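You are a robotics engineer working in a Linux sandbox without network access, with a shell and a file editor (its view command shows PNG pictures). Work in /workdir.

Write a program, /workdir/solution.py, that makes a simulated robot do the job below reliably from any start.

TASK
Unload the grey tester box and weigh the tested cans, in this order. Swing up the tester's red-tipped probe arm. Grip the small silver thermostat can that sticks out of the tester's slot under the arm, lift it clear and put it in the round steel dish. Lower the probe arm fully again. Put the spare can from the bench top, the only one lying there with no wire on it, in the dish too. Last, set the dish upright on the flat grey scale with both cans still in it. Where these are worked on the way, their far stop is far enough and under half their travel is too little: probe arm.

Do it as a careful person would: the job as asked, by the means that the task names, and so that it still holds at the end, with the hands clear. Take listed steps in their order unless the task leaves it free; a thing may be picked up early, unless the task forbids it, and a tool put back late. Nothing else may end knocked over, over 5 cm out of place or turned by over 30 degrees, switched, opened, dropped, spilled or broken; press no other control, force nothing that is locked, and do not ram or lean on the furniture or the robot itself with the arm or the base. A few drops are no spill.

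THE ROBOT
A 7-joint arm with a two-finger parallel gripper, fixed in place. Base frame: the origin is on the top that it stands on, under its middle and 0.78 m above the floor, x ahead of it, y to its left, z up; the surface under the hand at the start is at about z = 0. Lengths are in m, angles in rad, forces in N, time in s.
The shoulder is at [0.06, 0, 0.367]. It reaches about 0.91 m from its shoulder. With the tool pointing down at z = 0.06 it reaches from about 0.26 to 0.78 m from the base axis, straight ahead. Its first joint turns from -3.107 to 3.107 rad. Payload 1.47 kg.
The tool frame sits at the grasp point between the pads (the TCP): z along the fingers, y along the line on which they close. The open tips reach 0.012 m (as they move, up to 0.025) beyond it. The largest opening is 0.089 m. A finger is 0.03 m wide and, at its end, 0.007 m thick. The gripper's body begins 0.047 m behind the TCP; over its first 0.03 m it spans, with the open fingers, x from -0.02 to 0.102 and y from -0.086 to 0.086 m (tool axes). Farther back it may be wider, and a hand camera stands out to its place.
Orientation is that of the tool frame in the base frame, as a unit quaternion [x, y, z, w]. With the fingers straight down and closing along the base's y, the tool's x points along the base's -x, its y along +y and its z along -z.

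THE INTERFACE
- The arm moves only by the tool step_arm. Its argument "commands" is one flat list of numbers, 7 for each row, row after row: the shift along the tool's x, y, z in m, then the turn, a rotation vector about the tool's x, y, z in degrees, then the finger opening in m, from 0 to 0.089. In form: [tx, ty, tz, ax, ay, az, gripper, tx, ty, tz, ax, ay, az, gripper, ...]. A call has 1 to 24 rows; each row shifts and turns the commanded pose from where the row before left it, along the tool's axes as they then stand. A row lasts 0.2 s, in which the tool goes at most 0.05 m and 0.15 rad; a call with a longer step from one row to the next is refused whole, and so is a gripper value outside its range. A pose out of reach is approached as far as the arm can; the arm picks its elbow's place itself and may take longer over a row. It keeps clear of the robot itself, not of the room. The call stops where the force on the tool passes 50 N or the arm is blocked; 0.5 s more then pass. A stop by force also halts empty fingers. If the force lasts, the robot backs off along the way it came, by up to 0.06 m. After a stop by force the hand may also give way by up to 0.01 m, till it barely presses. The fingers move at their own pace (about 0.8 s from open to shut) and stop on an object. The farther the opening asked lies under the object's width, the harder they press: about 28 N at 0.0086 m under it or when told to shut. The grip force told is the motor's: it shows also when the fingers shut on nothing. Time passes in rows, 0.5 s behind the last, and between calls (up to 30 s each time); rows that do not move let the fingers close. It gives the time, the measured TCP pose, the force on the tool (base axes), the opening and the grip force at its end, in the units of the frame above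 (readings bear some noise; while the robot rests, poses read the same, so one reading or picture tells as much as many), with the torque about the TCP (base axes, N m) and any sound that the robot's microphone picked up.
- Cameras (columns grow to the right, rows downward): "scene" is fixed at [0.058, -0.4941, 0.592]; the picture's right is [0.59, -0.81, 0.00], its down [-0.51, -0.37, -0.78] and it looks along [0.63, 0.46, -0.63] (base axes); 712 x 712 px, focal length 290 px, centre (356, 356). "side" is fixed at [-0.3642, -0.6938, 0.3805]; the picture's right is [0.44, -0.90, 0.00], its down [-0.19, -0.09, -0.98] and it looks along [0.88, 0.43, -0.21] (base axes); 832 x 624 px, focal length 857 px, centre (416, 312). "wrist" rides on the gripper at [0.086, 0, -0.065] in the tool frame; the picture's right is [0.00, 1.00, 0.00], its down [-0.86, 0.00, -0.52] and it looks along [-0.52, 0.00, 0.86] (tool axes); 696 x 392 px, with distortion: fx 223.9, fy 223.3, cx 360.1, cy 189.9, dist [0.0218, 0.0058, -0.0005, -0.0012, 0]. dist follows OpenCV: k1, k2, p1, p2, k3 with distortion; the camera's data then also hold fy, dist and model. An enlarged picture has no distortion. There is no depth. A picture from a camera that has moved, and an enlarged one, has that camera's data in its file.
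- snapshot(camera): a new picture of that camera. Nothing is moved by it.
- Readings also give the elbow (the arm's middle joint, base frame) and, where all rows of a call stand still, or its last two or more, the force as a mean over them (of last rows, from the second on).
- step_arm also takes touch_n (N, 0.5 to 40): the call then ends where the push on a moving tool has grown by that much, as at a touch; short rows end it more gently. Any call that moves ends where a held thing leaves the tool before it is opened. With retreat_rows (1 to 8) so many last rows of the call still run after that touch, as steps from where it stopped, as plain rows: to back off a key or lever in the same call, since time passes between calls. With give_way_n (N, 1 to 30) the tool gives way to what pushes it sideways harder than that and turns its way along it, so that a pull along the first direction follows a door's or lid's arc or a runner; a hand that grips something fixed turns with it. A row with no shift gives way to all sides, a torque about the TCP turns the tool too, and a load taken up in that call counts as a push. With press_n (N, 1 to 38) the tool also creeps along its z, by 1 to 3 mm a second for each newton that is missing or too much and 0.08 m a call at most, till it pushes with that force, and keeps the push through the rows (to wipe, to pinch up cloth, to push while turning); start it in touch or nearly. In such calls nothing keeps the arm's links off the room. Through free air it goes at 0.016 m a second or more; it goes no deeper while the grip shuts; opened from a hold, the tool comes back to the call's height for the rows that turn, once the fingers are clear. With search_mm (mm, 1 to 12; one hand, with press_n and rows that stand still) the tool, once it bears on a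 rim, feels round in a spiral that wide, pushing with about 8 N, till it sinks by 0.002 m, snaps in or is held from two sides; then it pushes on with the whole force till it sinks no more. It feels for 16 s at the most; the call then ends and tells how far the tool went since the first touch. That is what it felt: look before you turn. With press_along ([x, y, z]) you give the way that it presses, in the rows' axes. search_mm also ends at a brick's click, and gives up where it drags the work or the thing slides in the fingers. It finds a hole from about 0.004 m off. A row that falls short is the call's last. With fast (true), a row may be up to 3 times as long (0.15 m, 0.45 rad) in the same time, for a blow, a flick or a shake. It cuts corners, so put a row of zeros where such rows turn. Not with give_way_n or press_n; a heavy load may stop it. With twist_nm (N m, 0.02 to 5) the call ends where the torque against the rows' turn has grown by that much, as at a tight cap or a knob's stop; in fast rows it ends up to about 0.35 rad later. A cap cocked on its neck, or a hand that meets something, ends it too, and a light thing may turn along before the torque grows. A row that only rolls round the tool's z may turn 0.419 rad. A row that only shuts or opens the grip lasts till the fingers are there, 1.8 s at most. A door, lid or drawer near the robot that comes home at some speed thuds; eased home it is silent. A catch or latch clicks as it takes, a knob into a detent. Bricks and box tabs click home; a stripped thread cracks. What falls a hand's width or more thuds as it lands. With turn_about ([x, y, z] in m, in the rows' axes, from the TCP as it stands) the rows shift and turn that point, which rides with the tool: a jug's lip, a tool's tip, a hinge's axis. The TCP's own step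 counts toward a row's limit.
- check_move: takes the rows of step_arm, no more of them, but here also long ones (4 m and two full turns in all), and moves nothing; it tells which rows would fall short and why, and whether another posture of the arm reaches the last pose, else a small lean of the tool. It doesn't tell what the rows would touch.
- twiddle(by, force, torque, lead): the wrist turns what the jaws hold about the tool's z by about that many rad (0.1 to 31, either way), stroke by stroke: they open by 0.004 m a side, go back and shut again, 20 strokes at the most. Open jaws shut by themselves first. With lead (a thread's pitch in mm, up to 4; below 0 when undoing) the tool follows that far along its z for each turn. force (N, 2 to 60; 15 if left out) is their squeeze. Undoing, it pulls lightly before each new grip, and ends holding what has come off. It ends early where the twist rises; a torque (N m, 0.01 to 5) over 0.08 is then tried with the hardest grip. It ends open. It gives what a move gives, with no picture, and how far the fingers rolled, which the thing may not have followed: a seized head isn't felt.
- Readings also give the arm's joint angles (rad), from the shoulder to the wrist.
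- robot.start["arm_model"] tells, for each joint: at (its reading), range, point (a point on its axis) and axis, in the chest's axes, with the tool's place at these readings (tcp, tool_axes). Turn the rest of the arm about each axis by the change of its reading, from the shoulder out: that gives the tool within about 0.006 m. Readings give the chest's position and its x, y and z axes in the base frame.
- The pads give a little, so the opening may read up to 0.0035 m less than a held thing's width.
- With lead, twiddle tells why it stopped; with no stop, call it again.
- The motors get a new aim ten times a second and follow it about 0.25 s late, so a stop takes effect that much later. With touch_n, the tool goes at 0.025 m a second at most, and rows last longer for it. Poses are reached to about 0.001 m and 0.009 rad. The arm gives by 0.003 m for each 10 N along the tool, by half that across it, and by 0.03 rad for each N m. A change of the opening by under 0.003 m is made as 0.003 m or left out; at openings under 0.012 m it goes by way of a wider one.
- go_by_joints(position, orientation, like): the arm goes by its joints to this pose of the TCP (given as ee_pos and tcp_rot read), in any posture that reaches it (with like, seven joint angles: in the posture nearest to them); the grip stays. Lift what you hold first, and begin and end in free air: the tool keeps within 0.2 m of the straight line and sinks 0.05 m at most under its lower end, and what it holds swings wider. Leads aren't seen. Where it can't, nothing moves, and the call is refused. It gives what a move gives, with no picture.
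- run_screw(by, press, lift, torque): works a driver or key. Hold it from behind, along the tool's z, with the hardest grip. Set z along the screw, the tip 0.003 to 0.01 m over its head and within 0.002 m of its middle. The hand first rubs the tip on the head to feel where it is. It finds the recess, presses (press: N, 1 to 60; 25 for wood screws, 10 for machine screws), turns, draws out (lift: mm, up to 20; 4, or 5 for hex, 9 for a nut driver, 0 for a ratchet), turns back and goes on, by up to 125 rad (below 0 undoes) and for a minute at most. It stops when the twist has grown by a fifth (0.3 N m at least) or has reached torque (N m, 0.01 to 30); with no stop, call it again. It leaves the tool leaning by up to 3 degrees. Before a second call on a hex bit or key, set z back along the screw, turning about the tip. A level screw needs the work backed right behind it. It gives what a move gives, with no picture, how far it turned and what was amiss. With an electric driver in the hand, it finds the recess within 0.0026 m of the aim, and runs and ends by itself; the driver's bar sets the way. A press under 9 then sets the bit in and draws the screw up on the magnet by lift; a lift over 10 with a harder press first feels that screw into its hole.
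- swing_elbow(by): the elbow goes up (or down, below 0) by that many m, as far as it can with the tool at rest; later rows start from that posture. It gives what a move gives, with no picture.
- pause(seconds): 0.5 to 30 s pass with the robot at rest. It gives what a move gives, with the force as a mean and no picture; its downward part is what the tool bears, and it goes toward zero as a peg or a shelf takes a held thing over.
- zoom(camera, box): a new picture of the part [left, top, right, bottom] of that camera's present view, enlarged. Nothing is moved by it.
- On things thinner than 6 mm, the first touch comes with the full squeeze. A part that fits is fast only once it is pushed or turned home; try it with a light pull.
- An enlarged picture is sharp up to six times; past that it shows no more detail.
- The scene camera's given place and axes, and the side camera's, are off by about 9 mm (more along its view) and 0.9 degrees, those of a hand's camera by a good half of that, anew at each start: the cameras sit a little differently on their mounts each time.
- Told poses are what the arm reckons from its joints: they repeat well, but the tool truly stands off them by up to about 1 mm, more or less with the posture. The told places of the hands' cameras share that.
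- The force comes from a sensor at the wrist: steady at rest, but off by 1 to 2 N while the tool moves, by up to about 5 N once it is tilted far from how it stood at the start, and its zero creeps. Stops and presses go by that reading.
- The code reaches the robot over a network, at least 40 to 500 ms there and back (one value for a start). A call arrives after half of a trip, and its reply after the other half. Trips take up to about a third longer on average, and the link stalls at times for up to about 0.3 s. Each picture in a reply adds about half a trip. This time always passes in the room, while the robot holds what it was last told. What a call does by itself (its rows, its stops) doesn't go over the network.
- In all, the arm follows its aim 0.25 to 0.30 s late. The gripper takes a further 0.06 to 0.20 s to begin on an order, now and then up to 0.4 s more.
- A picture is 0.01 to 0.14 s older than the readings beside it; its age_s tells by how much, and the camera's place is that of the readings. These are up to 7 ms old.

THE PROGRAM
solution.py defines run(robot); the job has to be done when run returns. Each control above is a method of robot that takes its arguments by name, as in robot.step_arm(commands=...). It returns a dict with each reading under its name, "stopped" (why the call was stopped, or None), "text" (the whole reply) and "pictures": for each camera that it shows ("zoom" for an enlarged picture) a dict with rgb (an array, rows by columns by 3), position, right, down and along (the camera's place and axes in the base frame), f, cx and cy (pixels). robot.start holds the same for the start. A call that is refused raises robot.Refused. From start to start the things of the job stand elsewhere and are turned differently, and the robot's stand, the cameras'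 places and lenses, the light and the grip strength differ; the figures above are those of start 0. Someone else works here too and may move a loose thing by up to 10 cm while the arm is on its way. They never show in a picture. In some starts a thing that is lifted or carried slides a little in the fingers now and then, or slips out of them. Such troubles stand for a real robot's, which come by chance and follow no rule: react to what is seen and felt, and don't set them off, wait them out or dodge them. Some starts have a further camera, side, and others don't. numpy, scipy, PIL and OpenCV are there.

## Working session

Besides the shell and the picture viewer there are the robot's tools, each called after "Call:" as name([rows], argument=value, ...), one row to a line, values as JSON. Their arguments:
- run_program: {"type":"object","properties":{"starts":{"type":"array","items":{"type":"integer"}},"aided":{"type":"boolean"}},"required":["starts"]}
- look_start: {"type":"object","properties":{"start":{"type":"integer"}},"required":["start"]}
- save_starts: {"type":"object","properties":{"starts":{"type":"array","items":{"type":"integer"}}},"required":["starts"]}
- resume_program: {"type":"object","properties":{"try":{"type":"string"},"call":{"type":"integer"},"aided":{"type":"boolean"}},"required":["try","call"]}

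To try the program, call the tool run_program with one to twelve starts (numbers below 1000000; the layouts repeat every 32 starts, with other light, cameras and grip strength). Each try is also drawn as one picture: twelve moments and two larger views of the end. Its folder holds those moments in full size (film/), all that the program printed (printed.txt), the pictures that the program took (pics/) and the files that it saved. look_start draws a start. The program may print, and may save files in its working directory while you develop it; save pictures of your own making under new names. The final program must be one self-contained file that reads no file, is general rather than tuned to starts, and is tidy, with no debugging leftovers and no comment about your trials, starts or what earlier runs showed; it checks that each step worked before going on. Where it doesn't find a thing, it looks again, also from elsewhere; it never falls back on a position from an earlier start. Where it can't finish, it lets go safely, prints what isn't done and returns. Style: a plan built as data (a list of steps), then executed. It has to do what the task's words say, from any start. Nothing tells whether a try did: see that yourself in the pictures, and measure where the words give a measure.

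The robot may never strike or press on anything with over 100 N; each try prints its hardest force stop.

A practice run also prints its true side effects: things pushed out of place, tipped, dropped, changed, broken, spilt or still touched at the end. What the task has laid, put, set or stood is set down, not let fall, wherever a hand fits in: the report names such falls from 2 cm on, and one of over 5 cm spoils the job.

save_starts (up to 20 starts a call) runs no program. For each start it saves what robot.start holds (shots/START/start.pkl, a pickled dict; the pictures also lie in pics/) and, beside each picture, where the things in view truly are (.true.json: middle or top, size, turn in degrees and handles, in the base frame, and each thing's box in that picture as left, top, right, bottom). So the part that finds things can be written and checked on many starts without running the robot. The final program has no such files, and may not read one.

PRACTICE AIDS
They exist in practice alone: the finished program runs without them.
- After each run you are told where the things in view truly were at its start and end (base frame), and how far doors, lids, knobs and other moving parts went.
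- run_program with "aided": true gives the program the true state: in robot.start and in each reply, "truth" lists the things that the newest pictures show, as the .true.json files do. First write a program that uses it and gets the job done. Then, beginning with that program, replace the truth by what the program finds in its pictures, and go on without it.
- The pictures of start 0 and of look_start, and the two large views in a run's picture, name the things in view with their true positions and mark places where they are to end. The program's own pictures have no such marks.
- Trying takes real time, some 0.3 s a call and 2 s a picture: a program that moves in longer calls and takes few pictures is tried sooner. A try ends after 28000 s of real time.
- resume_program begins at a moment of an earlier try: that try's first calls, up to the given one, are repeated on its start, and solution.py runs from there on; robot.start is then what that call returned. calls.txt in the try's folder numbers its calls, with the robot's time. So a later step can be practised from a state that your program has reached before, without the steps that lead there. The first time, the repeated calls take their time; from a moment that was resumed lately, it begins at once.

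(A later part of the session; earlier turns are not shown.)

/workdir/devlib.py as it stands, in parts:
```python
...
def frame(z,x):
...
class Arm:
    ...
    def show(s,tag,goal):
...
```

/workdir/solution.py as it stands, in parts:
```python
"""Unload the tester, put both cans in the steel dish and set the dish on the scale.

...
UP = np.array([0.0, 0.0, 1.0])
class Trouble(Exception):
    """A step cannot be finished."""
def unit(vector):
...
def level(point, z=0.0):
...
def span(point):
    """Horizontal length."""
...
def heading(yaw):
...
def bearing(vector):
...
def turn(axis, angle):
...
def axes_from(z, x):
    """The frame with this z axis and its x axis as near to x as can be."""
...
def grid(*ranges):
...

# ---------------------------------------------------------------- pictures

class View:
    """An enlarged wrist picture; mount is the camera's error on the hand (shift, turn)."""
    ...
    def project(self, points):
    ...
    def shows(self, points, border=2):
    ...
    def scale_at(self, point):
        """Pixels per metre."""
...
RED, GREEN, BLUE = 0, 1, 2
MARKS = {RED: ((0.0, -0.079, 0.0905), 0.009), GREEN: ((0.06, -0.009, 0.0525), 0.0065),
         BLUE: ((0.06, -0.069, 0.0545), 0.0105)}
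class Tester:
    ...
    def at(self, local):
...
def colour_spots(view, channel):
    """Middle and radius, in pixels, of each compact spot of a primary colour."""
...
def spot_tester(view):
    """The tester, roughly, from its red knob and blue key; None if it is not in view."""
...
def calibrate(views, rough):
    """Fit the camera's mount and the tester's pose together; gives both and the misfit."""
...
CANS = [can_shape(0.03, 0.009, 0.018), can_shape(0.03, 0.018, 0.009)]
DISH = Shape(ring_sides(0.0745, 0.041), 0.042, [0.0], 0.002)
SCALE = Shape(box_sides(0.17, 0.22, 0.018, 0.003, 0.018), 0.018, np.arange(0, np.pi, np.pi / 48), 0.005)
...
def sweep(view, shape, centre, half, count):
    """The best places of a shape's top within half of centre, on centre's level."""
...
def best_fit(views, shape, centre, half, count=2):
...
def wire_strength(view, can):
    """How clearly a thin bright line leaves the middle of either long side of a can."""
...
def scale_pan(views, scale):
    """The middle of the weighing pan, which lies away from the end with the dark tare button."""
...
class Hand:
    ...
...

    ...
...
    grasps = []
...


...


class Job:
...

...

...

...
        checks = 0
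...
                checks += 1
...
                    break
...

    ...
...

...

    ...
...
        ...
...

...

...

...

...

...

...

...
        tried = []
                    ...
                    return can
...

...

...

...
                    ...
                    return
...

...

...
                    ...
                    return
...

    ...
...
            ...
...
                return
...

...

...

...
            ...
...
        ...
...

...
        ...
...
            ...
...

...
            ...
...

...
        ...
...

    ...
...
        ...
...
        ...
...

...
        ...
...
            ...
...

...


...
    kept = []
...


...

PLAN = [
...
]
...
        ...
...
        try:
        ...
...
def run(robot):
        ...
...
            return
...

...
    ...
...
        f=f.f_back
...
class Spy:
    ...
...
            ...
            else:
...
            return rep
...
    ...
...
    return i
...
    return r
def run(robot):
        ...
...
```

```bash
cd /workdir; cat > src/50_hand.py <<'E'
# ---------------------------------------------------------------- the hand and the room it needs

Pose = namedtuple("Pose", "place axes")

OPEN, TIP = 0.089, 0.025  # widest opening; how far the nearly shut fingertips reach past the TCP
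CAMERA = np.array([0.086, 0.0, -0.065])
CAMERA_AXES = axes_from([-0.5176, 0.0, 0.8556], np.array([0.0, 1.0, 0.0]))
GAZE = np.array([-np.sin(0.22), 0.0, np.cos(0.22)])  # middle of the view that the fingers leave free
DOWN = axes_from(-UP, heading(0))


class Slipped(Trouble):
    """The held thing has left the fingers."""


def shifted(pose, shift):
    return Pose(pose.place + shift, pose.axes)


def backed(pose, distance):
    return shifted(pose, -distance * pose.axes[:, 2])


def tips_at(point, axes):
    return Pose(point - TIP * axes[:, 2], axes)


def turned(pose, pivot, angle):
    """The pose turned about an upright axis through pivot."""
    spin = turn(UP, angle)
    return Pose(pivot + spin @ (pose.place - pivot), spin @ pose.axes)


def to_polar(pose):
    """Radius, bearing and height of a pose, then the tool's lean (two parts) and its roll."""
    own = turn(UP, -bearing(pose.place)) @ pose.axes
    lean = Rotation.align_vectors([own[:, 2]], [-UP])[0]
    roll = bearing(lean.inv().apply(own[:, 0]))
    return np.array([span(pose.place), bearing(pose.place), pose.place[2], *lean.as_rotvec()[:2], roll])


def from_polar(values):
    radius, yaw, z, *lean, roll = values
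    axes = turn(UP, yaw) @ Rotation.from_rotvec([*lean, 0]).as_matrix() @ turn(UP, roll) @ DOWN
    return Pose(radius * heading(yaw) + z * UP, axes)


def box_skin(low, high, every):
    points = grid(*(np.linspace(a, b, int(np.ceil((b - a) / every)) + 1) for a, b in zip(low, high)))
    return points[(np.isclose(points, low) | np.isclose(points, high)).any(1)]


def hand_skin(opening):
    """Points on the fingers, the gripper's body and the camera, in the tool frame."""
    gap = opening / 2
    finger = np.concatenate([
        box_skin((-0.015, gap, -0.012), (0.015, gap + 0.007, TIP - 0.001), 0.004),
        box_skin((-0.008, gap + 0.007, -0.012), (0.008, gap + 0.013, 0.016), 0.005),
        box_skin((-0.014, gap, -0.03), (0.014, gap + 0.02, -0.012), 0.006),
        box_skin((-0.013, gap, -0.05), (0.013, gap + 0.036, -0.03), 0.007),
        box_skin((-0.007, gap + 0.036, -0.07), (0.007, gap + 0.051, -0.04), 0.007)])
    return np.concatenate([
        finger, finger * (1, -1, 1),
        box_skin((-0.022, -0.052, -0.08), (0.027, 0.052, -0.047), 0.008),
        box_skin((-0.04, -0.052, -0.2), (0.04, 0.052, -0.08), 0.016),
        box_skin((-0.062, -0.018, -0.125), (-0.04, 0.018, -0.075), 0.012),
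        box_skin((0.027, -0.007, -0.11), (0.07, 0.007, -0.07), 0.01),
        box_skin((0.068, -0.015, -0.088), (0.104, 0.015, -0.052), 0.009)])


class Block:
    """A box in the way, given by two corners in its own frame."""

    def __init__(self, low, high, origin=(0, 0, 0), axes=np.eye(3)):
        self.middle, self.half = origin + axes @ np.add(low, high) / 2, np.subtract(high, low) / 2
        self.axes = axes

    def distance(self, points):
        beyond = np.abs((points - self.middle) @ self.axes) - self.half
        return (np.linalg.norm(np.maximum(beyond, 0), axis=1) + np.minimum(beyond.max(1), 0)).min()


class DishWall:
    def __init__(self, foot):
        self.foot = foot

    def distance(self, points):
        local = points - self.foot
        low, high = np.array([0.057, 0.006]), np.array([0.073, 0.040])
        section = np.column_stack([np.hypot(local[:, 0], local[:, 1]), local[:, 2]]) - low
        share = np.clip(section @ (high - low) / np.sum((high - low) ** 2), 0, 1)
        return np.linalg.norm(section - share[:, None] * (high - low), axis=1).min() - 0.002


def clearance(poses, skin, obstacles):
    """The least distance from a body carried through these poses to any obstacle."""
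    points = np.concatenate([pose.place + skin @ pose.axes.T for pose in poses])
    return min(obstacle.distance(points) for obstacle in obstacles)


class ArmModel:
    """The arm's geometry as the robot tells it."""

    def __init__(self, start):
        model = start["arm_model"]
        self.at, self.range = np.array(model["at"]), np.array(model["range"])
        self.points = np.array(model["point"]) + start["chest position"]
        self.hinges = model["axis"]
        axes = Rotation.from_matrix(np.transpose(model["tool_axes"])).as_matrix()
        self.tool = Pose(np.array(model["tcp"]) + start["chest position"], axes)
        shoulder, elbow, wrist = self.points[[1, 3, 5]]
        self.length = np.linalg.norm(elbow - shoulder) + np.linalg.norm(wrist - elbow)
        self.wrist = (wrist - self.tool.place) @ axes

    def tool_pose(self, angles):
        place, axes = self.tool
        for point, hinge, change in list(zip(self.points, self.hinges, angles - self.at))[::-1]:
            spin = turn(hinge, change)
            place, axes = point + spin @ (place - point), spin @ axes
        return Pose(place, axes)

    def easy_angles(self, pose):
        """Joint angles for a pose, with the elbow up and the last joint near its middle."""
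        easy = np.array([bearing(pose.place), 0, 0, 2.0, 0, 0.8, 0])

        def misfit(angles):
            place, axes = self.tool_pose(angles)
            twist = Rotation.from_matrix(axes @ pose.axes.T).as_rotvec()
            return np.concatenate([place - pose.place, 0.2 * twist, 0.001 * (angles - easy)])

        return least_squares(misfit, easy, bounds=self.range.T).x

    def at_ease(self, pose):
        """Whether the arm takes this pose neither stretched, nor folded, nor wound up."""
        shoulder = (self.points[1] - pose.place) @ pose.axes
        reach = np.hypot(shoulder[2] - self.wrist[2], span(shoulder) - span(self.wrist))
        return 0.15 < reach < self.length - 0.016 and abs(to_polar(pose)[5]) < 2.4


class Hand:
    """Moves the tool. aim is the commanded pose; load holds points on a carried thing."""

    def __init__(self, robot):
        self.robot, self.reading = robot, robot.start
        self.model = ArmModel(robot.start)
        self.aim, self.opening, self.load = self.pose(), OPEN, None

    def pose(self):
        return Pose(np.array(self.reading["ee_pos"]), Rotation.from_quat(self.reading["tcp_rot"]).as_matrix())

    def width(self):
        return self.reading["opening"]

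    def rows(self, poses, step, twist):
        rows, (place, axes) = [], self.aim
        for goal in poses:
            spin = Rotation.from_matrix(axes.T @ goal.axes).as_rotvec()
            count = max(1, int(np.ceil(max(np.linalg.norm(goal.place - place) / step, np.linalg.norm(spin) / twist))))
            for _ in range(count):
                rows.append([*(axes.T @ (goal.place - place) / count), *np.degrees(spin / count), self.opening])
                axes = axes @ Rotation.from_rotvec(spin / count).as_matrix()
            place, axes = goal
        return np.array(rows)

    def can_reach(self, poses):
        reply = self.robot.check_move(commands=self.rows(poses, np.inf, np.inf).ravel().tolist())
        return "would fall short" not in reply

    def send(self, poses, step, twist=0.12, **options):
        """Go through the poses; False if the robot stopped on the way."""
        rows = self.rows(poses, step, twist)
        self.aim, through = poses[-1], True
        for first in range(0, len(rows), 24):
            self.reading = self.robot.step_arm(commands=rows[first:first + 24].ravel().tolist(), **options)
            if self.reading["stopped"] or np.linalg.norm(self.pose().place - poses[-1].place) > 9:
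                self.aim, through = self.pose(), False
                break
        if self.load is not None and self.width() < 0.002:
            self.load = None
            raise Slipped("it slipped out of the fingers")
        return through

    def move(self, *poses, step=0.04, twist=0.12):
        """Go through free air, and make up for what is left over at the end."""
        for goal in (poses, poses[-1:], poses[-1:]):
            if not self.send(goal, step, twist):
                raise Trouble(f"the arm was stopped: {self.reading['stopped']}")
            place, axes = self.pose()
            miss = np.linalg.norm(place - self.aim.place)
            if miss < 0.0025 and Rotation.from_matrix(axes.T @ self.aim.axes).magnitude() < 0.025:
                return
            self.aim = self.pose()
        if miss > 0.006:
            raise Trouble("a pose was out of reach")

    def feel(self, goal, force, step=0.003):
        """Go straight towards a pose until something is touched; gives the distance left."""
        way = unit(goal.place - self.aim.place)
        left = np.inf
        while not self.send([goal], step, touch_n=force):
            before, left = left, max(0.0, float(np.dot(goal.place - self.pose().place, way)))
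            self.aim = shifted(goal, -left * way)
            if left > before - 0.0015 or left < 0.001:
                return left
        return 0.0

    def grip(self, opening):
        self.opening = opening
        self.send([self.aim], 1.0)

    def let_go(self, opening):
        self.load = None
        self.grip(opening)

    def unwind(self, pose):
        """Go by the joints to a pose, in the arm's easy posture."""
        self.reading = self.robot.go_by_joints(
            position=pose.place.tolist(), orientation=Rotation.from_matrix(pose.axes).as_quat().tolist(),
            like=self.model.easy_angles(pose).tolist())
        self.aim = self.pose() if self.reading["stopped"] else pose

    def skin(self, opening=None):
        skin = hand_skin(self.opening if opening is None else opening)
        return skin if self.load is None else np.concatenate([skin, self.load])

    def route(self, goal, obstacles):
        """The lowest clear way to a pose, round the base and without winding up; None if there is none."""
        skin = self.skin(max(self.opening, self.width()))
        for height in (0.09, 0.12, 0.15, 0.18, 0.22, 0.27, 0.36, 0.5):
            start, end = to_polar(self.aim), to_polar(goal)
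            start[2], end[2] = max(start[2], height), max(end[2], height)
            poses = [from_polar(values) for values in np.linspace(start, end, 25)]
            if clearance(poses, skin, obstacles) > 0.012:
                far = np.linalg.norm(poses[-1].place - poses[0].place) + 0.3 * abs(end[5] - start[5])
                poses = poses[::3 if far > 0.3 else 12]
                return poses + [goal]
        return None


E
cat > src/60_job.py <<'E'
# ---------------------------------------------------------------- the job

PROBE_DOWN, PROBE_UP = np.radians(-3), np.radians(100)
HINGE = np.array([0.0, 0.0, 0.08])
SLOT = np.array([-0.01, -0.044, 0.0505])  # tester frame; z is the tester's top
DISH_FLOOR, DISH_LEAN = 0.014, np.radians(24)

# Boxes in the tester frame: its body, slot, posts, key and switch; the cabinet and bins behind it.
TESTER_BLOCKS = [
    ((-0.04, -0.104, 0), (0.132, 0.015, 0.05)), ((0.008, -0.066, 0), (0.013, -0.021, 0.056)),
    ((-0.013, -0.066, 0), (0.013, -0.049, 0.056)), ((-0.013, -0.039, 0), (0.013, -0.021, 0.056)),
    ((-0.014, -0.007, 0), (0.014, 0.007, 0.088)), ((0.049, -0.088, 0), (0.115, -0.05, 0.066)),
    ((-0.15, 0.135, 0), (0.35, 0.35, 0.31)), ((-0.9, 0.07, 0), (-0.15, 0.35, 0.13))]
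# Boxes of the level probe arm, about its hinge: bar, knob and pins.
PROBE_BLOCKS = [((-0.006, -0.088, -0.004), (0.006, 0.004, 0.005)), ((-0.009, -0.088, 0), (0.009, -0.069, 0.026)),
                ((-0.002, -0.054, -0.02), (0.002, -0.034, 0))]
# The robot's own plate and pedestal, and what may lie flat on the bench.
STAND_BLOCKS = [((-0.25, -0.132, 0.065), (0.137, 0.217, 0.1)), ((-0.25, -0.1, 0), (0.1, 0.1, 0.1))]
LITTER = Block((-2, -2, -1), (2, 2, 0.04))


def can_block(can):
    length, width, height = can.shape.size
    return Block((-length / 2, -width / 2, 0), (length / 2, width / 2, height), can.place, turn(UP, can.yaw))


def can_grasps(can):
    """Ways to take a can across its width, best first: each with the can's axes and its own lean."""
    length, _, height = can.shape.size
    face = grid(np.linspace(-length / 2, length / 2, 16), [0], np.linspace(0, height, 10))
    grasps = []
    for flip, lean, tilt, shift, rise in grid((0, np.pi), np.radians([0, 15, -15, 30, -30, 45, -45]),
                                              np.radians([0, 10, -10, 20, -20]),
                                              np.arange(-0.016, 0.0161, 0.004), (0.002, 0.005, 0.008)):
        square = turn(heading(np.pi / 2), -lean) @ DOWN
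        drop = 0.015 * abs(np.sin(lean)) + (can.shape.size[1] / 2 + 0.014) * abs(np.sin(tilt))
        tip = np.array([shift, 0, rise + drop])
        on_pad = (face - tip) @ square
        cover = np.mean((np.abs(on_pad[:, 0]) < 0.015) & (on_pad[:, 2] < 0))
        if cover > 0.15:
            spin = turn(UP, can.yaw + flip)
            pose = tips_at(can.place + spin @ tip, spin @ turn(heading(0), tilt) @ square)
            upright = tips_at(can.place + spin @ tip, spin @ square)
            cost = -min(cover, 0.7) + 0.25 * abs(lean) + 0.8 * abs(tilt) + 3 * abs(shift) + 4 * rise
            grasps.append((cost + 0.08 * abs(to_polar(pose)[5]), pose, upright))
    return [grasp[1:] for grasp in sorted(grasps, key=lambda grasp: grasp[0])]


def rim_grasp(foot, yaw, flip):
    """The pose that pinches the dish's wall on the side yaw, fingers along the wall's slope."""
    out = heading(yaw)
    axes = axes_from(-UP * np.cos(DISH_LEAN) - out * np.sin(DISH_LEAN), flip * np.cross(UP, out))
    return tips_at(foot + 0.0725 * out + 0.041 * UP + 0.024 * axes[:, 2], axes)


class Job:
    """The steps of the job and what has been seen so far."""

    def __init__(self, robot):
        self.robot, self.hand = robot, Hand(robot)
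        self.mount = np.zeros(6)
        self.tester = self.dish = self.scale = self.spare = self.lost_at = None
        self.probe = PROBE_DOWN
        self.in_dish = []

    # -- getting about

    def obstacles(self, dish=True):
        things = [Block(*corners) for corners in STAND_BLOCKS]
        if self.tester:
            things += [Block(*corners, self.tester.origin, self.tester.axes) for corners in TESTER_BLOCKS]
            swung = turn(self.tester.side, -self.probe) @ self.tester.axes
            things += [Block(*corners, self.tester.at(HINGE), swung) for corners in PROBE_BLOCKS]
        if self.scale:
            things.append(Block((-0.085, -0.11, 0), (0.085, 0.11, 0.018), self.scale.place, turn(UP, self.scale.yaw)))
        if self.dish and dish:
            things += [DishWall(self.dish.place), *map(can_block, self.in_dish)]
        return things

    def approach(self, choices, clear=lambda poses: True):
        """Go to the first pose of the first choice (a list of poses) that is clear and in reach."""
        checks = 0
        for index, poses in enumerate(choices):
            if all(map(self.hand.model.at_ease, poses)) and clear(poses):
                route = self.hand.route(poses[0], self.obstacles() + [LITTER])
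                if route and self.hand.can_reach(route + poses[1:]):
                    self.hand.move(*route)
                    return index
                checks += 1
                if checks == 40:
                    break
        raise Trouble("no clear pose is in reach")

    # -- looking

    def view(self, target, width):
        """An enlarged wrist picture that spans this width at the target."""
        lens = self.robot.start["pictures"]["wrist"]
        place, axes = self.hand.pose()
        local = ((target - place) @ axes - CAMERA) @ CAMERA_AXES
        size = np.array(lens["rgb"].shape[1::-1])
        half = size / size[0] * np.clip(width / 2 * lens["f"] / local[2], 60, 205)
        middle = np.clip((lens["cx"], lens["cy"]) + lens["f"] * local[:2] / local[2], half, size - half)
        box = [int(value) for value in (*(middle - half), *(middle + half))]
        return View(self.robot.zoom(camera="wrist", box=box)["pictures"]["zoom"], self.mount)

    def look(self, target, height, width, aside=0.0):
        """A view from this height, as nearly from above the target as the arm can."""
        if self.hand.load is None:
            self.hand.opening = OPEN
        choices = []
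        for nearest, farthest, rise in ((0.42, 0.8, 0), (0.46, 0.74, 0), (0.5, 0.68, 0.06), (0.5, 0.6, 0.15)):
            eye = level(target) + aside * unit(np.cross(UP, target))
            eye = unit(eye) * np.clip(span(eye), nearest, farthest) + (height + rise) * UP
            axes = axes_from(target - eye, level(eye)) @ axes_from(GAZE, heading(0)).T
            choices.append([Pose(eye - axes @ CAMERA, axes)])
        self.approach(choices)
        return self.view(target, width)

    def look_twice(self, target, height, width):
        return [self.look(target, height, width, aside) for aside in (-0.035, 0.035)]

    def scan(self, back, height):
        """Overlapping views along the bench, on the line this far back of the tester's hinge."""
        base = self.tester.local(np.zeros(3))[0]
        sides = np.linspace(0.1, base + 0.26, max(2, int(np.ceil((-0.16 - base) / 0.17)) + 1))
        targets = [self.tester.at((side, back, 0)) for side in sides]
        return [self.look(target, height, 1.0) for target in targets if abs(bearing(target)) < 1.4]

    def searches(self, near):
        """Ever wider sets of fresh views, starting about the place where a thing was."""
        if near is not None:
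            yield self.look_twice(level(near), 0.4, 0.75)
        for back, height in ((-0.25, 0.42), (-0.1, 0.45), (-0.38, 0.38), (-0.2, 0.55)):
            yield self.scan(back, height)

    def level_under(self, point):
        """The height of what a can at this point would rest on."""
        if self.dish and span(point - self.dish.place) < 0.065:
            return self.dish.place[2] + DISH_FLOOR
        if Block(*TESTER_BLOCKS[0]).distance(level(self.tester.local(point), 0.02)[None]) < 0:
            return SLOT[2]
        if self.scale and np.all(np.abs((point - self.scale.place) @ turn(UP, self.scale.yaw))[:2] < (0.085, 0.11)):
            return SCALE.height
        return 0.0

    def guesses(self, views, shapes, levels, count):
        """Likely places of a thing anywhere in these views, best first."""
        found = [refine([view], guess, 2 * shape.step) for view in views for shape in shapes
                 for centre, half in levels for guess in sweep(view, shape, centre, half, count)]
        return distinct(found, 0.012)

    def bare_cans(self, views, shapes, anywhere=False):
        levels = [(0.5 * heading(0), 0.75)]
        if anywhere:
            levels.append((self.tester.at((0.045, -0.045, SLOT[2])), 0.1))
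            levels += [(self.scale.place + SCALE.height * UP, 0.14)] if self.scale else []
        cans = [can for can in self.guesses(views, shapes, levels, 12)
                if can.score > 0.55 and abs(self.level_under(can.place) - can.place[2]) < 0.002]
        wired = [max(wire_strength(view, can) for view in views if view.shows(can.place, -30)) > 0.12 for can in cans]
        return [can for _, can in sorted(zip(wired, cans), key=lambda pair: pair[0])]

    def cans_at(self, views, centre, half):
        cans = [refine(views, guess, 0.002) for view in views for shape in CANS
                for guess in sweep(view, shape, centre, half, 4)]
        return [can for can in distinct(cans, 0.009) if can.score > 0.6]

    def inspect_can(self, place, half=0.015):
        """A can with no wire, seen closely near this place; None if there is none."""
        views = self.look_twice(place + 0.01 * UP, place[2] + 0.27, 0.2)
        for can in self.cans_at(views, place, half):
            if can.score > 0.68 and max(wire_strength(view, can) for view in views) < 0.15:
                return can
        return None

    def find_can(self, near, other_than=None, dropped=False):
        """The nearest thing that proves to be a can with no wire."""
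        tried = []
        for number, views in enumerate(self.searches(near)):
            cans = self.bare_cans(views, CANS if dropped or number > 1 else CANS[:1], dropped)
            cans = [can for can in cans if other_than is None or span(can.place - other_than.place) > 0.015]
            for guess in [can for can in cans if sum(span(can.place - old) < 0.008 for old in tried) < 2][:4]:
                tried.append(guess.place)
                can = self.inspect_can(guess.place)
                if can:
                    return can
        raise Trouble("no can without a wire was found")

    def inspect_dish(self, place):
        """See the dish and the cans in it closely; False if it is not near this place."""
        levels = [0.0, SCALE.height] if self.scale and span(place - self.scale.place) < 0.2 else [0.0]
        for _ in range(2):
            views = self.look_twice(level(place, 0.04), 0.3, 0.4)
            fits = [best_fit(views, DISH, level(place, z), 0.11) for z in levels]
            dish = max(filter(None, fits), key=lambda fit: fit.score, default=None)
            if dish is None or dish.score < 0.35:
                return False
            if span(dish.place - place) < 0.025:
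                break
            place = dish.place
        if dish.score < 0.6:
            return False
        self.dish = dish
        cans = self.cans_at(views, dish.place + DISH_FLOOR * UP, 0.055)
        self.in_dish = [can for can in cans if span(can.place - dish.place) < 0.058]
        return True

    def inspect_scale(self, place):
        views = self.look_twice(level(place, SCALE.height), 0.38, 0.65)
        scale = best_fit(views, SCALE, level(place), 0.11)
        if scale is None or scale.score < 0.55:
            return False
        self.pan, button = scale_pan(views, scale)
        self.scale = scale
        return button > 0.15

    def find_large(self, name, shape, known, inspect):
        if known and inspect(known.place):
            return
        for views in self.searches(known and known.place):
            for guess in self.guesses(views, [shape], [(0.5 * heading(0), 0.75)], 2)[:3]:
                if inspect(guess.place):
                    return
        raise Trouble(f"the {name} was not found")

    def find_dish(self):
        self.find_large("dish", DISH, self.dish, self.inspect_dish)

    def find_scale(self):
        self.find_large("scale", SCALE, self.scale, self.inspect_scale)

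    def knob(self, angle):
        return self.tester.at(HINGE) + turn(self.tester.side, PROBE_DOWN - angle) @ self.tester.axes @ (
            np.array(MARKS[RED][0]) - HINGE)

    def see_probe(self):
        """Measure the probe arm's angle from where its red knob shows."""
        angles = np.radians(np.arange(-8, 110, 0.5))
        arc = np.array([self.knob(angle) for angle in angles])
        for side, back in ((-0.16, -0.06), (-0.12, -0.14), (-0.2, 0.0)):
            eye, target = self.tester.at((side, back, 0.33)), self.tester.at((0, -0.03, 0.11))
            axes = axes_from(target - eye, level(eye)) @ axes_from(GAZE, heading(0)).T
            self.approach([[Pose(eye - axes @ CAMERA, axes)], [Pose(eye - axes @ CAMERA + 0.08 * UP, axes)]])
            view = self.view(target, 0.32)
            scale = view.scale_at(target)
            for pixel, size in colour_spots(view, RED):
                miss = np.linalg.norm(view.project(arc) - pixel, axis=1) / scale
                if miss.min() < 0.005 and 0.007 < size / scale < 0.019:
                    self.probe = angles[miss.argmin()]
                    return
        raise Trouble("the probe arm's red tip was not seen")

    # -- the steps

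    def find_tester(self):
        """Look over the bench from high up, then calibrate the camera on the tester."""
        hand = self.hand
        place, axes = hand.aim
        hand.send([Pose(level(place * max(1, 0.4 / span(place)), 0.5), axes)], 0.04)
        hand.aim = hand.pose()
        for radius, yaw in ((0.55, 0.0), (0.5, bearing(place)), (0.45, 0.3), (0.45, -0.3)):
            try:
                hand.unwind(from_polar([radius, yaw, 0.53, 0.0, -0.22, 0.0]))
                break
            except self.robot.Refused:
                continue
        for radius, yaw in ((0.68, 0.1), (0.7, -0.55), (0.8, 0.4), (0.6, 0.9), (0.6, -1.1), (0.4, 0.0)):
            rough = spot_tester(self.look(radius * heading(yaw), 0.62, 1.2))
            if rough and self.calibrate_on(rough):
                return
        raise Trouble("the tester was not found")

    def calibrate_on(self, rough):
        self.tester, views = rough, []
        for roll, distance in ((0.0, 0.27), (-1.2, 0.15), (0.0, 0.15), (1.2, 0.15)):
            target = self.tester.at((0.028, -0.05, 0.07))
            choices = []
            for lean in (0.45, 0.6, 0.25):
                axes = from_polar([1, bearing(target), 0, 0, -lean, roll]).axes
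                choices.append([Pose(target - axes @ (0.03, 0, distance), axes)])
            self.approach(choices)
            views.append(self.view(target, 0.28))
            self.tester = spot_tester(views[0]) or rough
        mount, tester, misfit = calibrate(views, self.tester)
        self.mount, self.tester = (mount, tester) if misfit < 0.001 else (np.zeros(6), None)
        return self.tester is not None

    def survey_bench(self):
        """Note where the dish, the scale and the spare can are."""
        views = self.scan(-0.25, 0.42)
        everywhere = [(0.5 * heading(0), 0.75)]
        self.scale = next(iter(self.guesses(views, [SCALE], everywhere, 1)), None)
        self.dish = next(iter(self.guesses(views, [DISH], everywhere, 1)), None)
        self.spare = next(iter(self.bare_cans(views, CANS[:1])), None)

    def swing_probe(self, goal):
        """Take the probe arm by its red knob and lead it round its hinge to a stop."""
        hand, tester = self.hand, self.tester
        self.see_probe()
        if abs(self.probe - goal) < np.radians(2.5):
            return
        angles = np.linspace(self.probe, goal + np.sign(goal - self.probe) * np.radians(2), 19)
        leans = sorted(grid((-1, 1), np.radians([0, 6, -6, 12, -12, 18, -18]), np.radians([0, 12, 24, 32])),
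                       key=lambda choice: 2 * abs(choice[1]) + choice[2] + 0.3 * choice[0])
        choices = []
        for flip, lean, pitch in leans:
            axes = turn(tester.side, pitch) @ turn(tester.back, -lean) @ axes_from(-UP, flip * tester.back)
            arc = [tips_at(self.knob(angle) + 0.012 * axes[:, 2], axes) for angle in angles]
            choices.append([backed(arc[0], 0.06), *arc, backed(arc[-1], 0.06)])
        fixed = [Block(*corners, tester.origin, tester.axes) for corners in TESTER_BLOCKS]
        hand.opening = 0.04
        skin = hand.skin()
        chosen = self.approach([[*poses[:-1:6], *poses[-2:]] for poses in choices],
                               lambda poses: clearance(poses, skin, fixed) > 0.004)
        _, start, *arc, away = choices[chosen]
        if hand.feel(start, 5, 0.005) > 0.004:
            hand.move(backed(start, 0.06))
            raise Trouble("something is in the way of the knob")
        hand.grip(0.008)
        if 0.013 < hand.width() < 0.027:
            hand.send(arc, 0.008)
        hand.grip(0.036)
        hand.move(backed(hand.aim, 0.06), step=0.02)
        self.probe = goal
        self.see_probe()
        if abs(self.probe - goal) > np.radians(2.5 if goal == PROBE_DOWN else 6):
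            raise Trouble(f"the probe arm stands at {np.degrees(self.probe):.0f} degrees")

    def pick_can(self, can):
        """Grip a can and lift it; gives the upright grasp, relative to the can's foot."""
        hand = self.hand
        length, width, height = can.shape.size
        hand.opening = width + 0.014
        skin, obstacles = hand.skin(), self.obstacles()
        grasps = can_grasps(can)
        for margin in (0.0025, 0.0005):
            try:
                chosen = self.approach(
                    [[backed(pose, 0.07), pose, shifted(pose, 0.025 * UP)] for pose, _ in grasps],
                    lambda poses: clearance([*poses, backed(poses[1], 0.012), backed(poses[1], 0.035)],
                                            skin, obstacles) > margin - 0.001)
                break
            except Trouble:
                if margin < 0.001:
                    raise
        view = self.view(can.place + 0.01 * UP, 0.13)
        seen = refine([view], can)
        if seen.score < 0.5 or wire_strength(view, seen) > 0.2:
            raise Trouble("the can is no longer where it was seen")
        grasp, upright = (shifted(pose, seen.place - can.place) for pose in grasps[chosen])
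        hand.move(backed(grasp, 0.028), step=0.02)
        short = hand.feel(grasp, 4)
        if short < 0.005:
            hand.grip(0)
        if short >= 0.005 or not width - 0.0045 < hand.width() < width + 0.003:
            hand.grip(width + 0.014)
            hand.move(backed(grasp, 0.07), step=0.02)
            raise Trouble("the fingers missed the can")
        upright = backed(upright, short)
        body = box_skin((-length / 2, -width / 2, 0), (length / 2, width / 2, height), 0.005)
        hand.load = (seen.place + body @ turn(UP, seen.yaw).T - upright.place) @ upright.axes
        lifted = shifted(hand.aim, 0.025 * UP)
        hand.send([lifted], 0.006)
        hand.move(backed(lifted, 0.04), step=0.02)
        return shifted(upright, -seen.place)

    def lay_in_dish(self, hold):
        """Set the held can down on the dish's floor, clear of the wall and of any other can."""
        hand = self.hand
        release = hand.width() + 0.011
        for attempt in range(4):
            floor = self.dish.place + DISH_FLOOR * UP
            skin, obstacles = hand.skin(release), self.obstacles()
            spots = []
            for angle, offset, yaw in grid(np.arange(-np.pi, np.pi, np.pi / 6), (0.018, 0.028),
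                                           np.arange(0, 2 * np.pi, np.pi / 4)):
                spot = floor + offset * heading(yaw)
                pose = turned(shifted(hold, spot), spot, angle)
                room = clearance([pose, shifted(pose, 0.015 * UP)], skin, obstacles)
                cost = -min(room, 0.012) * 100 + 0.1 * abs(angle) + 0.15 * abs(to_polar(pose)[5]) + 10 * offset
                spots += [(cost, pose)] if room > 0.002 else []
            poses = [pose for _, pose in sorted(spots, key=lambda spot: spot[0])]
            pose = poses[self.approach([[shifted(pose, 0.07 * UP), pose] for pose in poses])]
            seen = refine([self.view(floor + 0.027 * UP, 0.3)], self.dish)
            if seen.score > 0.35:
                pose = shifted(pose, seen.place - self.dish.place)
                hand.move(shifted(pose, 0.035 * UP), step=0.02)
                above = hand.feel(shifted(pose, -0.008 * UP), 3) - 0.008
                if -0.007 < above < 0.008 + 0.004 * attempt:
                    hand.let_go(release)
                    hand.move(shifted(hand.aim, 0.07 * UP), step=0.02)
                    return
                hand.move(shifted(pose, 0.07 * UP), step=0.02)
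            self.find_dish()
        raise Trouble("the can found no place on the dish's floor")

    def put_can(self, count, find):
        """Bring the number of cans in the dish up to count."""
        self.find_dish()
        if len(self.in_dish) >= count:
            return
        can = find()
        try:
            self.lay_in_dish(self.pick_can(can))
        except Slipped:
            self.lost_at = self.hand.pose().place
            raise
        self.lost_at = None
        self.find_dish()
        if len(self.in_dish) < count:
            raise Trouble("the can is not seen in the dish")

    def find_tested_can(self):
        can = None if self.lost_at is not None else self.inspect_can(self.tester.at(SLOT), 0.04)
        near = self.tester.at(SLOT) if self.lost_at is None else self.lost_at
        return can or self.find_can(near, other_than=self.spare, dropped=True)

    def find_spare_can(self):
        can = self.spare and self.lost_at is None and self.inspect_can(self.spare.place)
        near = self.lost_at if self.lost_at is not None else self.spare and self.spare.place
        self.spare = can or self.find_can(near, dropped=self.lost_at is not None)
        return self.spare

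    def unload_tester(self):
        self.put_can(1, self.find_tested_can)

    def add_spare(self):
        self.put_can(2, self.find_spare_can)

    def dish_is_on_pan(self):
        return span(self.dish.place - self.pan) < 0.02 and self.dish.place[2] > 0.01

    def weigh_dish(self):
        """Carry the dish level by its rim and set it on the middle of the scale's pan."""
        hand = self.hand
        self.find_scale()
        self.find_dish()
        if not self.dish_is_on_pan():
            self.carry_dish()
            self.find_scale()
            self.dish = self.dish._replace(place=self.pan)
            self.find_dish()
        if not self.dish_is_on_pan():
            raise Trouble("the dish is not on the middle of the scale")
        if len(self.in_dish) < 2:
            raise Trouble("both cans are not seen in the dish")

    def carry_dish(self):
        hand, foot = self.hand, self.dish.place
        hand.opening = 0.03
        skin = hand.skin()
        others = self.obstacles(dish=False)
        cans = list(map(can_block, self.in_dish))
        rim = np.array([radius * heading(yaw) + z * UP for yaw in np.arange(0, 2 * np.pi, 0.15)
                        for radius, z in ((0.075, 0.04), (0.058, 0.0))])
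        plans = []
        for yaw, flip, spin in grid(np.arange(0, 2 * np.pi, np.pi / 12), (-1, 1), np.radians(np.arange(-120, 121, 15))):
            grasp = rim_grasp(foot, yaw, flip)
            end = turned(shifted(grasp, self.pan - foot), self.pan, spin)
            if hand.model.at_ease(grasp) and hand.model.at_ease(end):
                rolls = to_polar(grasp)[5], to_polar(end)[5]
                if abs(rolls[0] - rolls[1]) < 2.4:
                    plans.append((abs(spin) + 0.3 * max(map(abs, rolls)), grasp, spin))
        choices = []
        for _, grasp, spin in sorted(plans, key=lambda plan: plan[0])[:150]:
            body = np.concatenate([skin, (foot + rim - grasp.place) @ grasp.axes])
            for height in (0.05, 0.085, 0.13):
                feet = np.linspace(level(foot, height), level(self.pan, height), 7)
                way = [turned(shifted(grasp, at - foot), at, angle) for at, angle in zip(feet, np.linspace(0, spin, 7))]
                if clearance(way, body, others) > 0.008:
                    end = shifted(way[-1], (self.pan[2] - height) * UP)
                    choices.append([backed(grasp, 0.07), grasp, *way, end, backed(end, 0.07)])
                    break
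        chosen = self.approach(choices, lambda poses: clearance(poses[:2], skin, others + cans) > 0.006
                               and clearance(poses[-2:], skin, others) > 0.008)
        _, grasp, *way, end, _ = choices[chosen]
        seen = refine([self.view(foot + 0.04 * UP, 0.3)], self.dish)
        if seen.score < 0.35:
            raise Trouble("the dish is no longer where it was seen")
        grasp = shifted(grasp, seen.place - foot)
        hand.move(backed(grasp, 0.034), step=0.02)
        short = hand.feel(grasp, 4)
        if short < 0.006:
            hand.grip(0)
        if short >= 0.006 or not 0.002 < hand.width() < 0.012:
            hand.grip(0.03)
            hand.move(backed(grasp, 0.07), step=0.02)
            raise Trouble("the fingers missed the dish's rim")
        hand.load = (foot + rim - grasp.place) @ grasp.axes
        hand.send(way[:1], 0.008)
        hand.send(way[1:], 0.02, 0.07)
        hand.feel(shifted(end, -0.004 * UP), 8)
        hand.let_go(0.026)
        self.dish, self.in_dish = self.dish._replace(place=self.pan), []
        hand.move(backed(hand.aim, 0.07), step=0.015)

    def stand_clear(self):
        """Set down whatever is held, open the fingers and rise."""
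        hand = self.hand
        if hand.load is not None:
            lowest = (hand.aim.place + hand.load @ hand.aim.axes.T)[:, 2].min()
            hand.feel(shifted(hand.aim, -(lowest + 0.005) * UP), 5, 0.005)
            hand.let_go(hand.width() + 0.012)
        elif hand.opening < 0.02:
            hand.grip(0.03)
        if hand.aim.place[2] < 0.2:
            hand.send([backed(hand.aim, 0.08)], 0.02)


def distinct(found, apart):
    """The best of each group of finds that lie together, best first."""
    kept = []
    for thing in sorted(found, key=lambda thing: -thing.score):
        if all(span(thing.place - other.place) > apart for other in kept):
            kept.append(thing)
    return kept


Step = namedtuple("Step", "what action arguments tries")

PLAN = [
    Step("find the tester", Job.find_tester, (), 2),
    Step("look over the bench", Job.survey_bench, (), 2),
    Step("swing up the probe arm", Job.swing_probe, (PROBE_UP,), 4),
    Step("put the tester's can in the dish", Job.unload_tester, (), 6),
    Step("lower the probe arm", Job.swing_probe, (PROBE_DOWN,), 4),
    Step("put the spare can in the dish", Job.add_spare, (), 6),
    Step("set the dish on the scale", Job.weigh_dish, (), 6),
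    Step("move the hand clear", Job.stand_clear, (), 1),
]


def attempt(job, step):
    """Try a step until its own checks pass; False if they never do."""
    for _ in range(step.tries):
        try:
            step.action(job, *step.arguments)
            return True
        except (Trouble, job.robot.Refused) as trouble:
            print(f"{step.what}: {trouble}")
        try:
            job.stand_clear()
        except (Trouble, job.robot.Refused) as trouble:
            print(f"letting go: {trouble}")
    return False


def run(robot):
    job = Job(robot)
    for index, step in enumerate(PLAN):
        if not attempt(job, step):
            print("Not done: " + "; ".join(left.what for left in PLAN[index:-1]))
            return
        print(f"Done: {step.what}")
E
cat > devtail.py <<'E'


# ---- development wrapper (never in the final file)
import pickle, time, sys
_run=run; LOG=[]; OUT=[]; TRUTH={}
def say(*a): OUT.append(' '.join(str(x) for x in a))
_print=print
def print(*a): say('##',*a); (_print(*a) if not str(a[0]).startswith('Done') else None)
def mm(v): return np.round(np.asarray(v)*1000,1).tolist()
def who(n=2):
    f=sys._getframe(n); names=[]
    while f and len(names)<5:
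        if f.f_code.co_name not in ('wrapped','call','<listcomp>','attempt','run','<module>','_run_code','_run_module_as_main'): names.append(f.f_code.co_name)
        f=f.f_back
    return names
class Spy:
    def __init__(s,r): s.r=r; s.start=r.start; s.Refused=r.Refused; s.n=0; s.truth=r.start.get('truth',[])
    def __getattr__(s,name):
        def call(**kw):
            rep=getattr(s.r,name)(**kw); s.n+=1; w=who()
            if name=='zoom':
                z=dict(rep['pictures']['zoom']); z['png']=cv2.imencode('.png',z.pop('rgb'))[1]; z['tag']='calib' if 'calibrate_on' in w else ' '.join(w); z['n']=s.n; z['truth']=rep.get('truth',[]); LOG.append(z); s.truth=z['truth']
            elif name=='check_move':
                if 'would fall short' in rep: say(s.n,'check',rep['text'][:150])
            else:
                extra=[x[:150] for x in rep['text'].split('\n') if ':' not in x[:22] and not x.startswith(('joints allow','stopped in'))]
                if 'approach' not in w or extra or rep['stopped']:
                    say(s.n,f"t{rep['time']}",'/'.join(w[:3]),mm(rep['ee_pos']),'F',rep['force'],'T',rep['wrist_torque'],'g',rep['opening'],(rep['stopped'] or '')[:70],extra or '')
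            return rep
        return call
def near(job,name,p):
    ts=[t for t in job.robot.truth if t['name']==name]
    if not ts: return ''
    t=min(ts,key=lambda t:span(np.array(t['centre'])-p)); return f"true {t['centre']} {t.get('yaw')} tilt {t.get('tilt')} err {span(np.array(t['centre'])-p)*1000:.1f}"
def fs(f): return f"{mm(f.place)} {np.degrees(f.yaw):.0f} h{f.shape.height} s{f.score:.2f}" if f else None
def spy(name,show):
    old=getattr(Job,name)
    def wrapped(job,*a,**k):
        r=old(job,*a,**k); say('  >',job.robot.n,name,show(job,r)); return r
    setattr(Job,name,wrapped)
spy('calibrate_on',lambda j,r:(r,mm(j.mount),j.tester and (mm(j.tester.origin),round(np.degrees(j.tester.yaw),2))))
spy('survey_bench',lambda j,r:(fs(j.scale),fs(j.dish),fs(j.spare)))
spy('see_probe',lambda j,r:(round(np.degrees(j.probe),1),[t['now'] for t in j.robot.truth if t['name']=='probe arm']))
spy('inspect_can',lambda j,r:(fs(r),r and near(j,'thermostat can',r.place)))
spy('cans_at',lambda j,r:[fs(c) for c in r])
spy('bare_cans',lambda j,r:[fs(c) for c in r[:5]])
spy('inspect_dish',lambda j,r:(r,fs(j.dish),j.dish and near(j,'steel parts dish',j.dish.place)))
spy('inspect_scale',lambda j,r:(r,fs(j.scale),j.scale and near(j,'counting scale',j.scale.place)))
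_approach=Job.approach
def approach(job,choices,*a):
    i=_approach(job,choices,*a); w=who()
    if w[0] not in ('look','calibrate_on','see_probe'): say('  > approach',w[0],i,'lean/roll',np.degrees(to_polar(choices[i][0])[3:]).round().tolist(),'q',np.round(job.hand.reading['joint angles'],1).tolist())
    return i
Job.approach=approach
_refine=refine
def refine(views,guess,*a):
    r=_refine(views,guess,*a); w=who()
    if w[0] in ('pick_can','lay_in_dish','carry_dish'): say('  > last look',w[0],mm(r.place-guess.place),round(r.score,2))
    return r
def run(robot):
    t0=time.process_time()
    try: _run(Spy(robot))
    finally:
        say('cpu',time.process_time()-t0)
        open('log.txt','w').write('\n'.join(OUT).replace(', ',',')+'\n')
        pickle.dump({'views':LOG,'truth':robot.start.get('truth',[])},open('data.pkl','wb'))
E
cat > mk.sh <<'E'
#!/bin/sh
# mk.sh [dev]: build solution.py
cd /workdir; if [ "$1" = dev ]; then cat src/*.py devtail.py > solution.py; else cat src/*.py > solution.py; fi; python3 -m py_compile solution.py
E
chmod +x mk.sh; ./mk.sh dev
```

```text
(no output)
```

Call:
run_program(starts=[1], aided=true)

```text
start 1: the program ran to its end; ended at 172 s after 93 calls; force stops 0; side effects: none; picture: runs/009_start1/film.png
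truly, at the start (base frame, m): probe arm middle [0.625, 0.245, 0.081], turned to -3.0 degrees (shut -3.0, open 100.0); thermostat can middle [0.615, 0.255, 0.06], turned 0.0 degrees; steel parts dish middle [0.342, 0.025, 0.021], turned 12.0 degrees; thermostat can middle [0.455, -0.079, 0.009], turned -87.0 degrees; counting scale pan top [0.738, 0.053, 0.018], turned 0.0 degrees; sleeve middle [0.381, 0.247, 0.019], turned 17.0 degrees; sleeve middle [0.361, 0.223, 0.006], turned 104.0 degrees; sleeve middle [0.367, 0.237, 0.008], turned -77.0 degrees; sleeve middle [0.421, 0.262, 0.005], turned -92.0 degrees; sleeve middle [0.413, 0.264, 0.007], turned 37.0 degrees; sleeve middle [0.372, 0.268, 0.011], turned 113.0 degrees; test key middle [0.685, 0.23, 0.055], slid to -0.0 (shut 0.0, open 0.004); thermostat middle [0.259, 0.185, 0.009], turned 92.0 degrees; sleeve middle [0.357, 0.254, 0.002], turned -111.0 degrees; sleeve middle [0.339, 0.247, 0.002], turned 62.0 degrees; sleeve middle [0.374, 0.273, 0.006], turned -89.0 degrees
truly, at the end (base frame, m): probe arm middle [0.625, 0.313, 0.132], turned to 100.0 degrees (shut -3.0, open 100.0); thermostat can middle [0.372, 0.025, 0.023], turned -30.0 degrees; steel parts dish middle [0.342, 0.025, 0.021], turned 12.0 degrees; thermostat can middle [0.455, -0.079, 0.009], turned -87.0 degrees; counting scale pan top [0.738, 0.053, 0.018], turned 0.0 degrees; thermostat middle [0.259, 0.185, 0.009], turned 92.0 degrees; sleeve middle [0.361, 0.223, 0.006], turned 104.0 degrees; sleeve middle [0.367, 0.237, 0.008], turned -77.0 degrees; sleeve middle [0.381, 0.247, 0.019], turned 17.0 degrees; thermostat middle [0.226, 0.223, 0.009], turned 97.0 degrees; sleeve middle [0.339, 0.247, 0.002], turned 62.0 degrees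; sleeve middle [0.357, 0.254, 0.002], turned -111.0 degrees; thermostat middle [0.266, 0.259, 0.009], turned 91.0 degrees; sleeve middle [0.372, 0.268, 0.011], turned 113.0 degrees; sleeve middle [0.374, 0.273, 0.006], turned -89.0 degrees; sleeve middle [0.413, 0.264, 0.007], turned 37.0 degrees
truly, parts that move: probe arm turns from -3 (shut) to 100 (open) degrees: -3 at the start, -3 to 100 on the way, 100 at the end; test key slides from 0 (shut) to 4 (open) mm: -0 at the start, -0 to -0 on the way, -0 at the end; tester power switch slides from 0 (shut) to 18 (open) mm: 0 at the start, 0 to 0 on the way, 0 at the end; second left small parts cabinet drawer slides from 0 (shut) to 125 (open) mm: 0 at the start, 0 to 0 on the way, 0 at the end; counting scale tare button slides from 0 (shut) to 2 (open) mm: -0 at the start, -0 to -0 on the way, -0 at the end; second second small parts cabinet drawer slides from 0 (shut) to 125 (open) mm: 0 at the start, 0 to 0 on the way, 0 at the end; third second small parts cabinet drawer slides from 0 (shut) to 125 (open) mm: 0 at the start, 0 to 0 on the way, 0 at the end; top second small parts cabinet drawer slides from 0 (shut) to 125 (open) mm: 0 at the start, 0 to 0 on the way, 0 at the end
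put the tester's can in the dish: the can is not seen in the dish
lower the probe arm: no clear pose is in reach
lower the probe arm: no clear pose is in reach
lower the probe arm: no clear pose is in reach
lower the probe arm: no clear pose is in reach
Not done: lower the probe arm; put the spare can in the dish; set the dish on the scale
```

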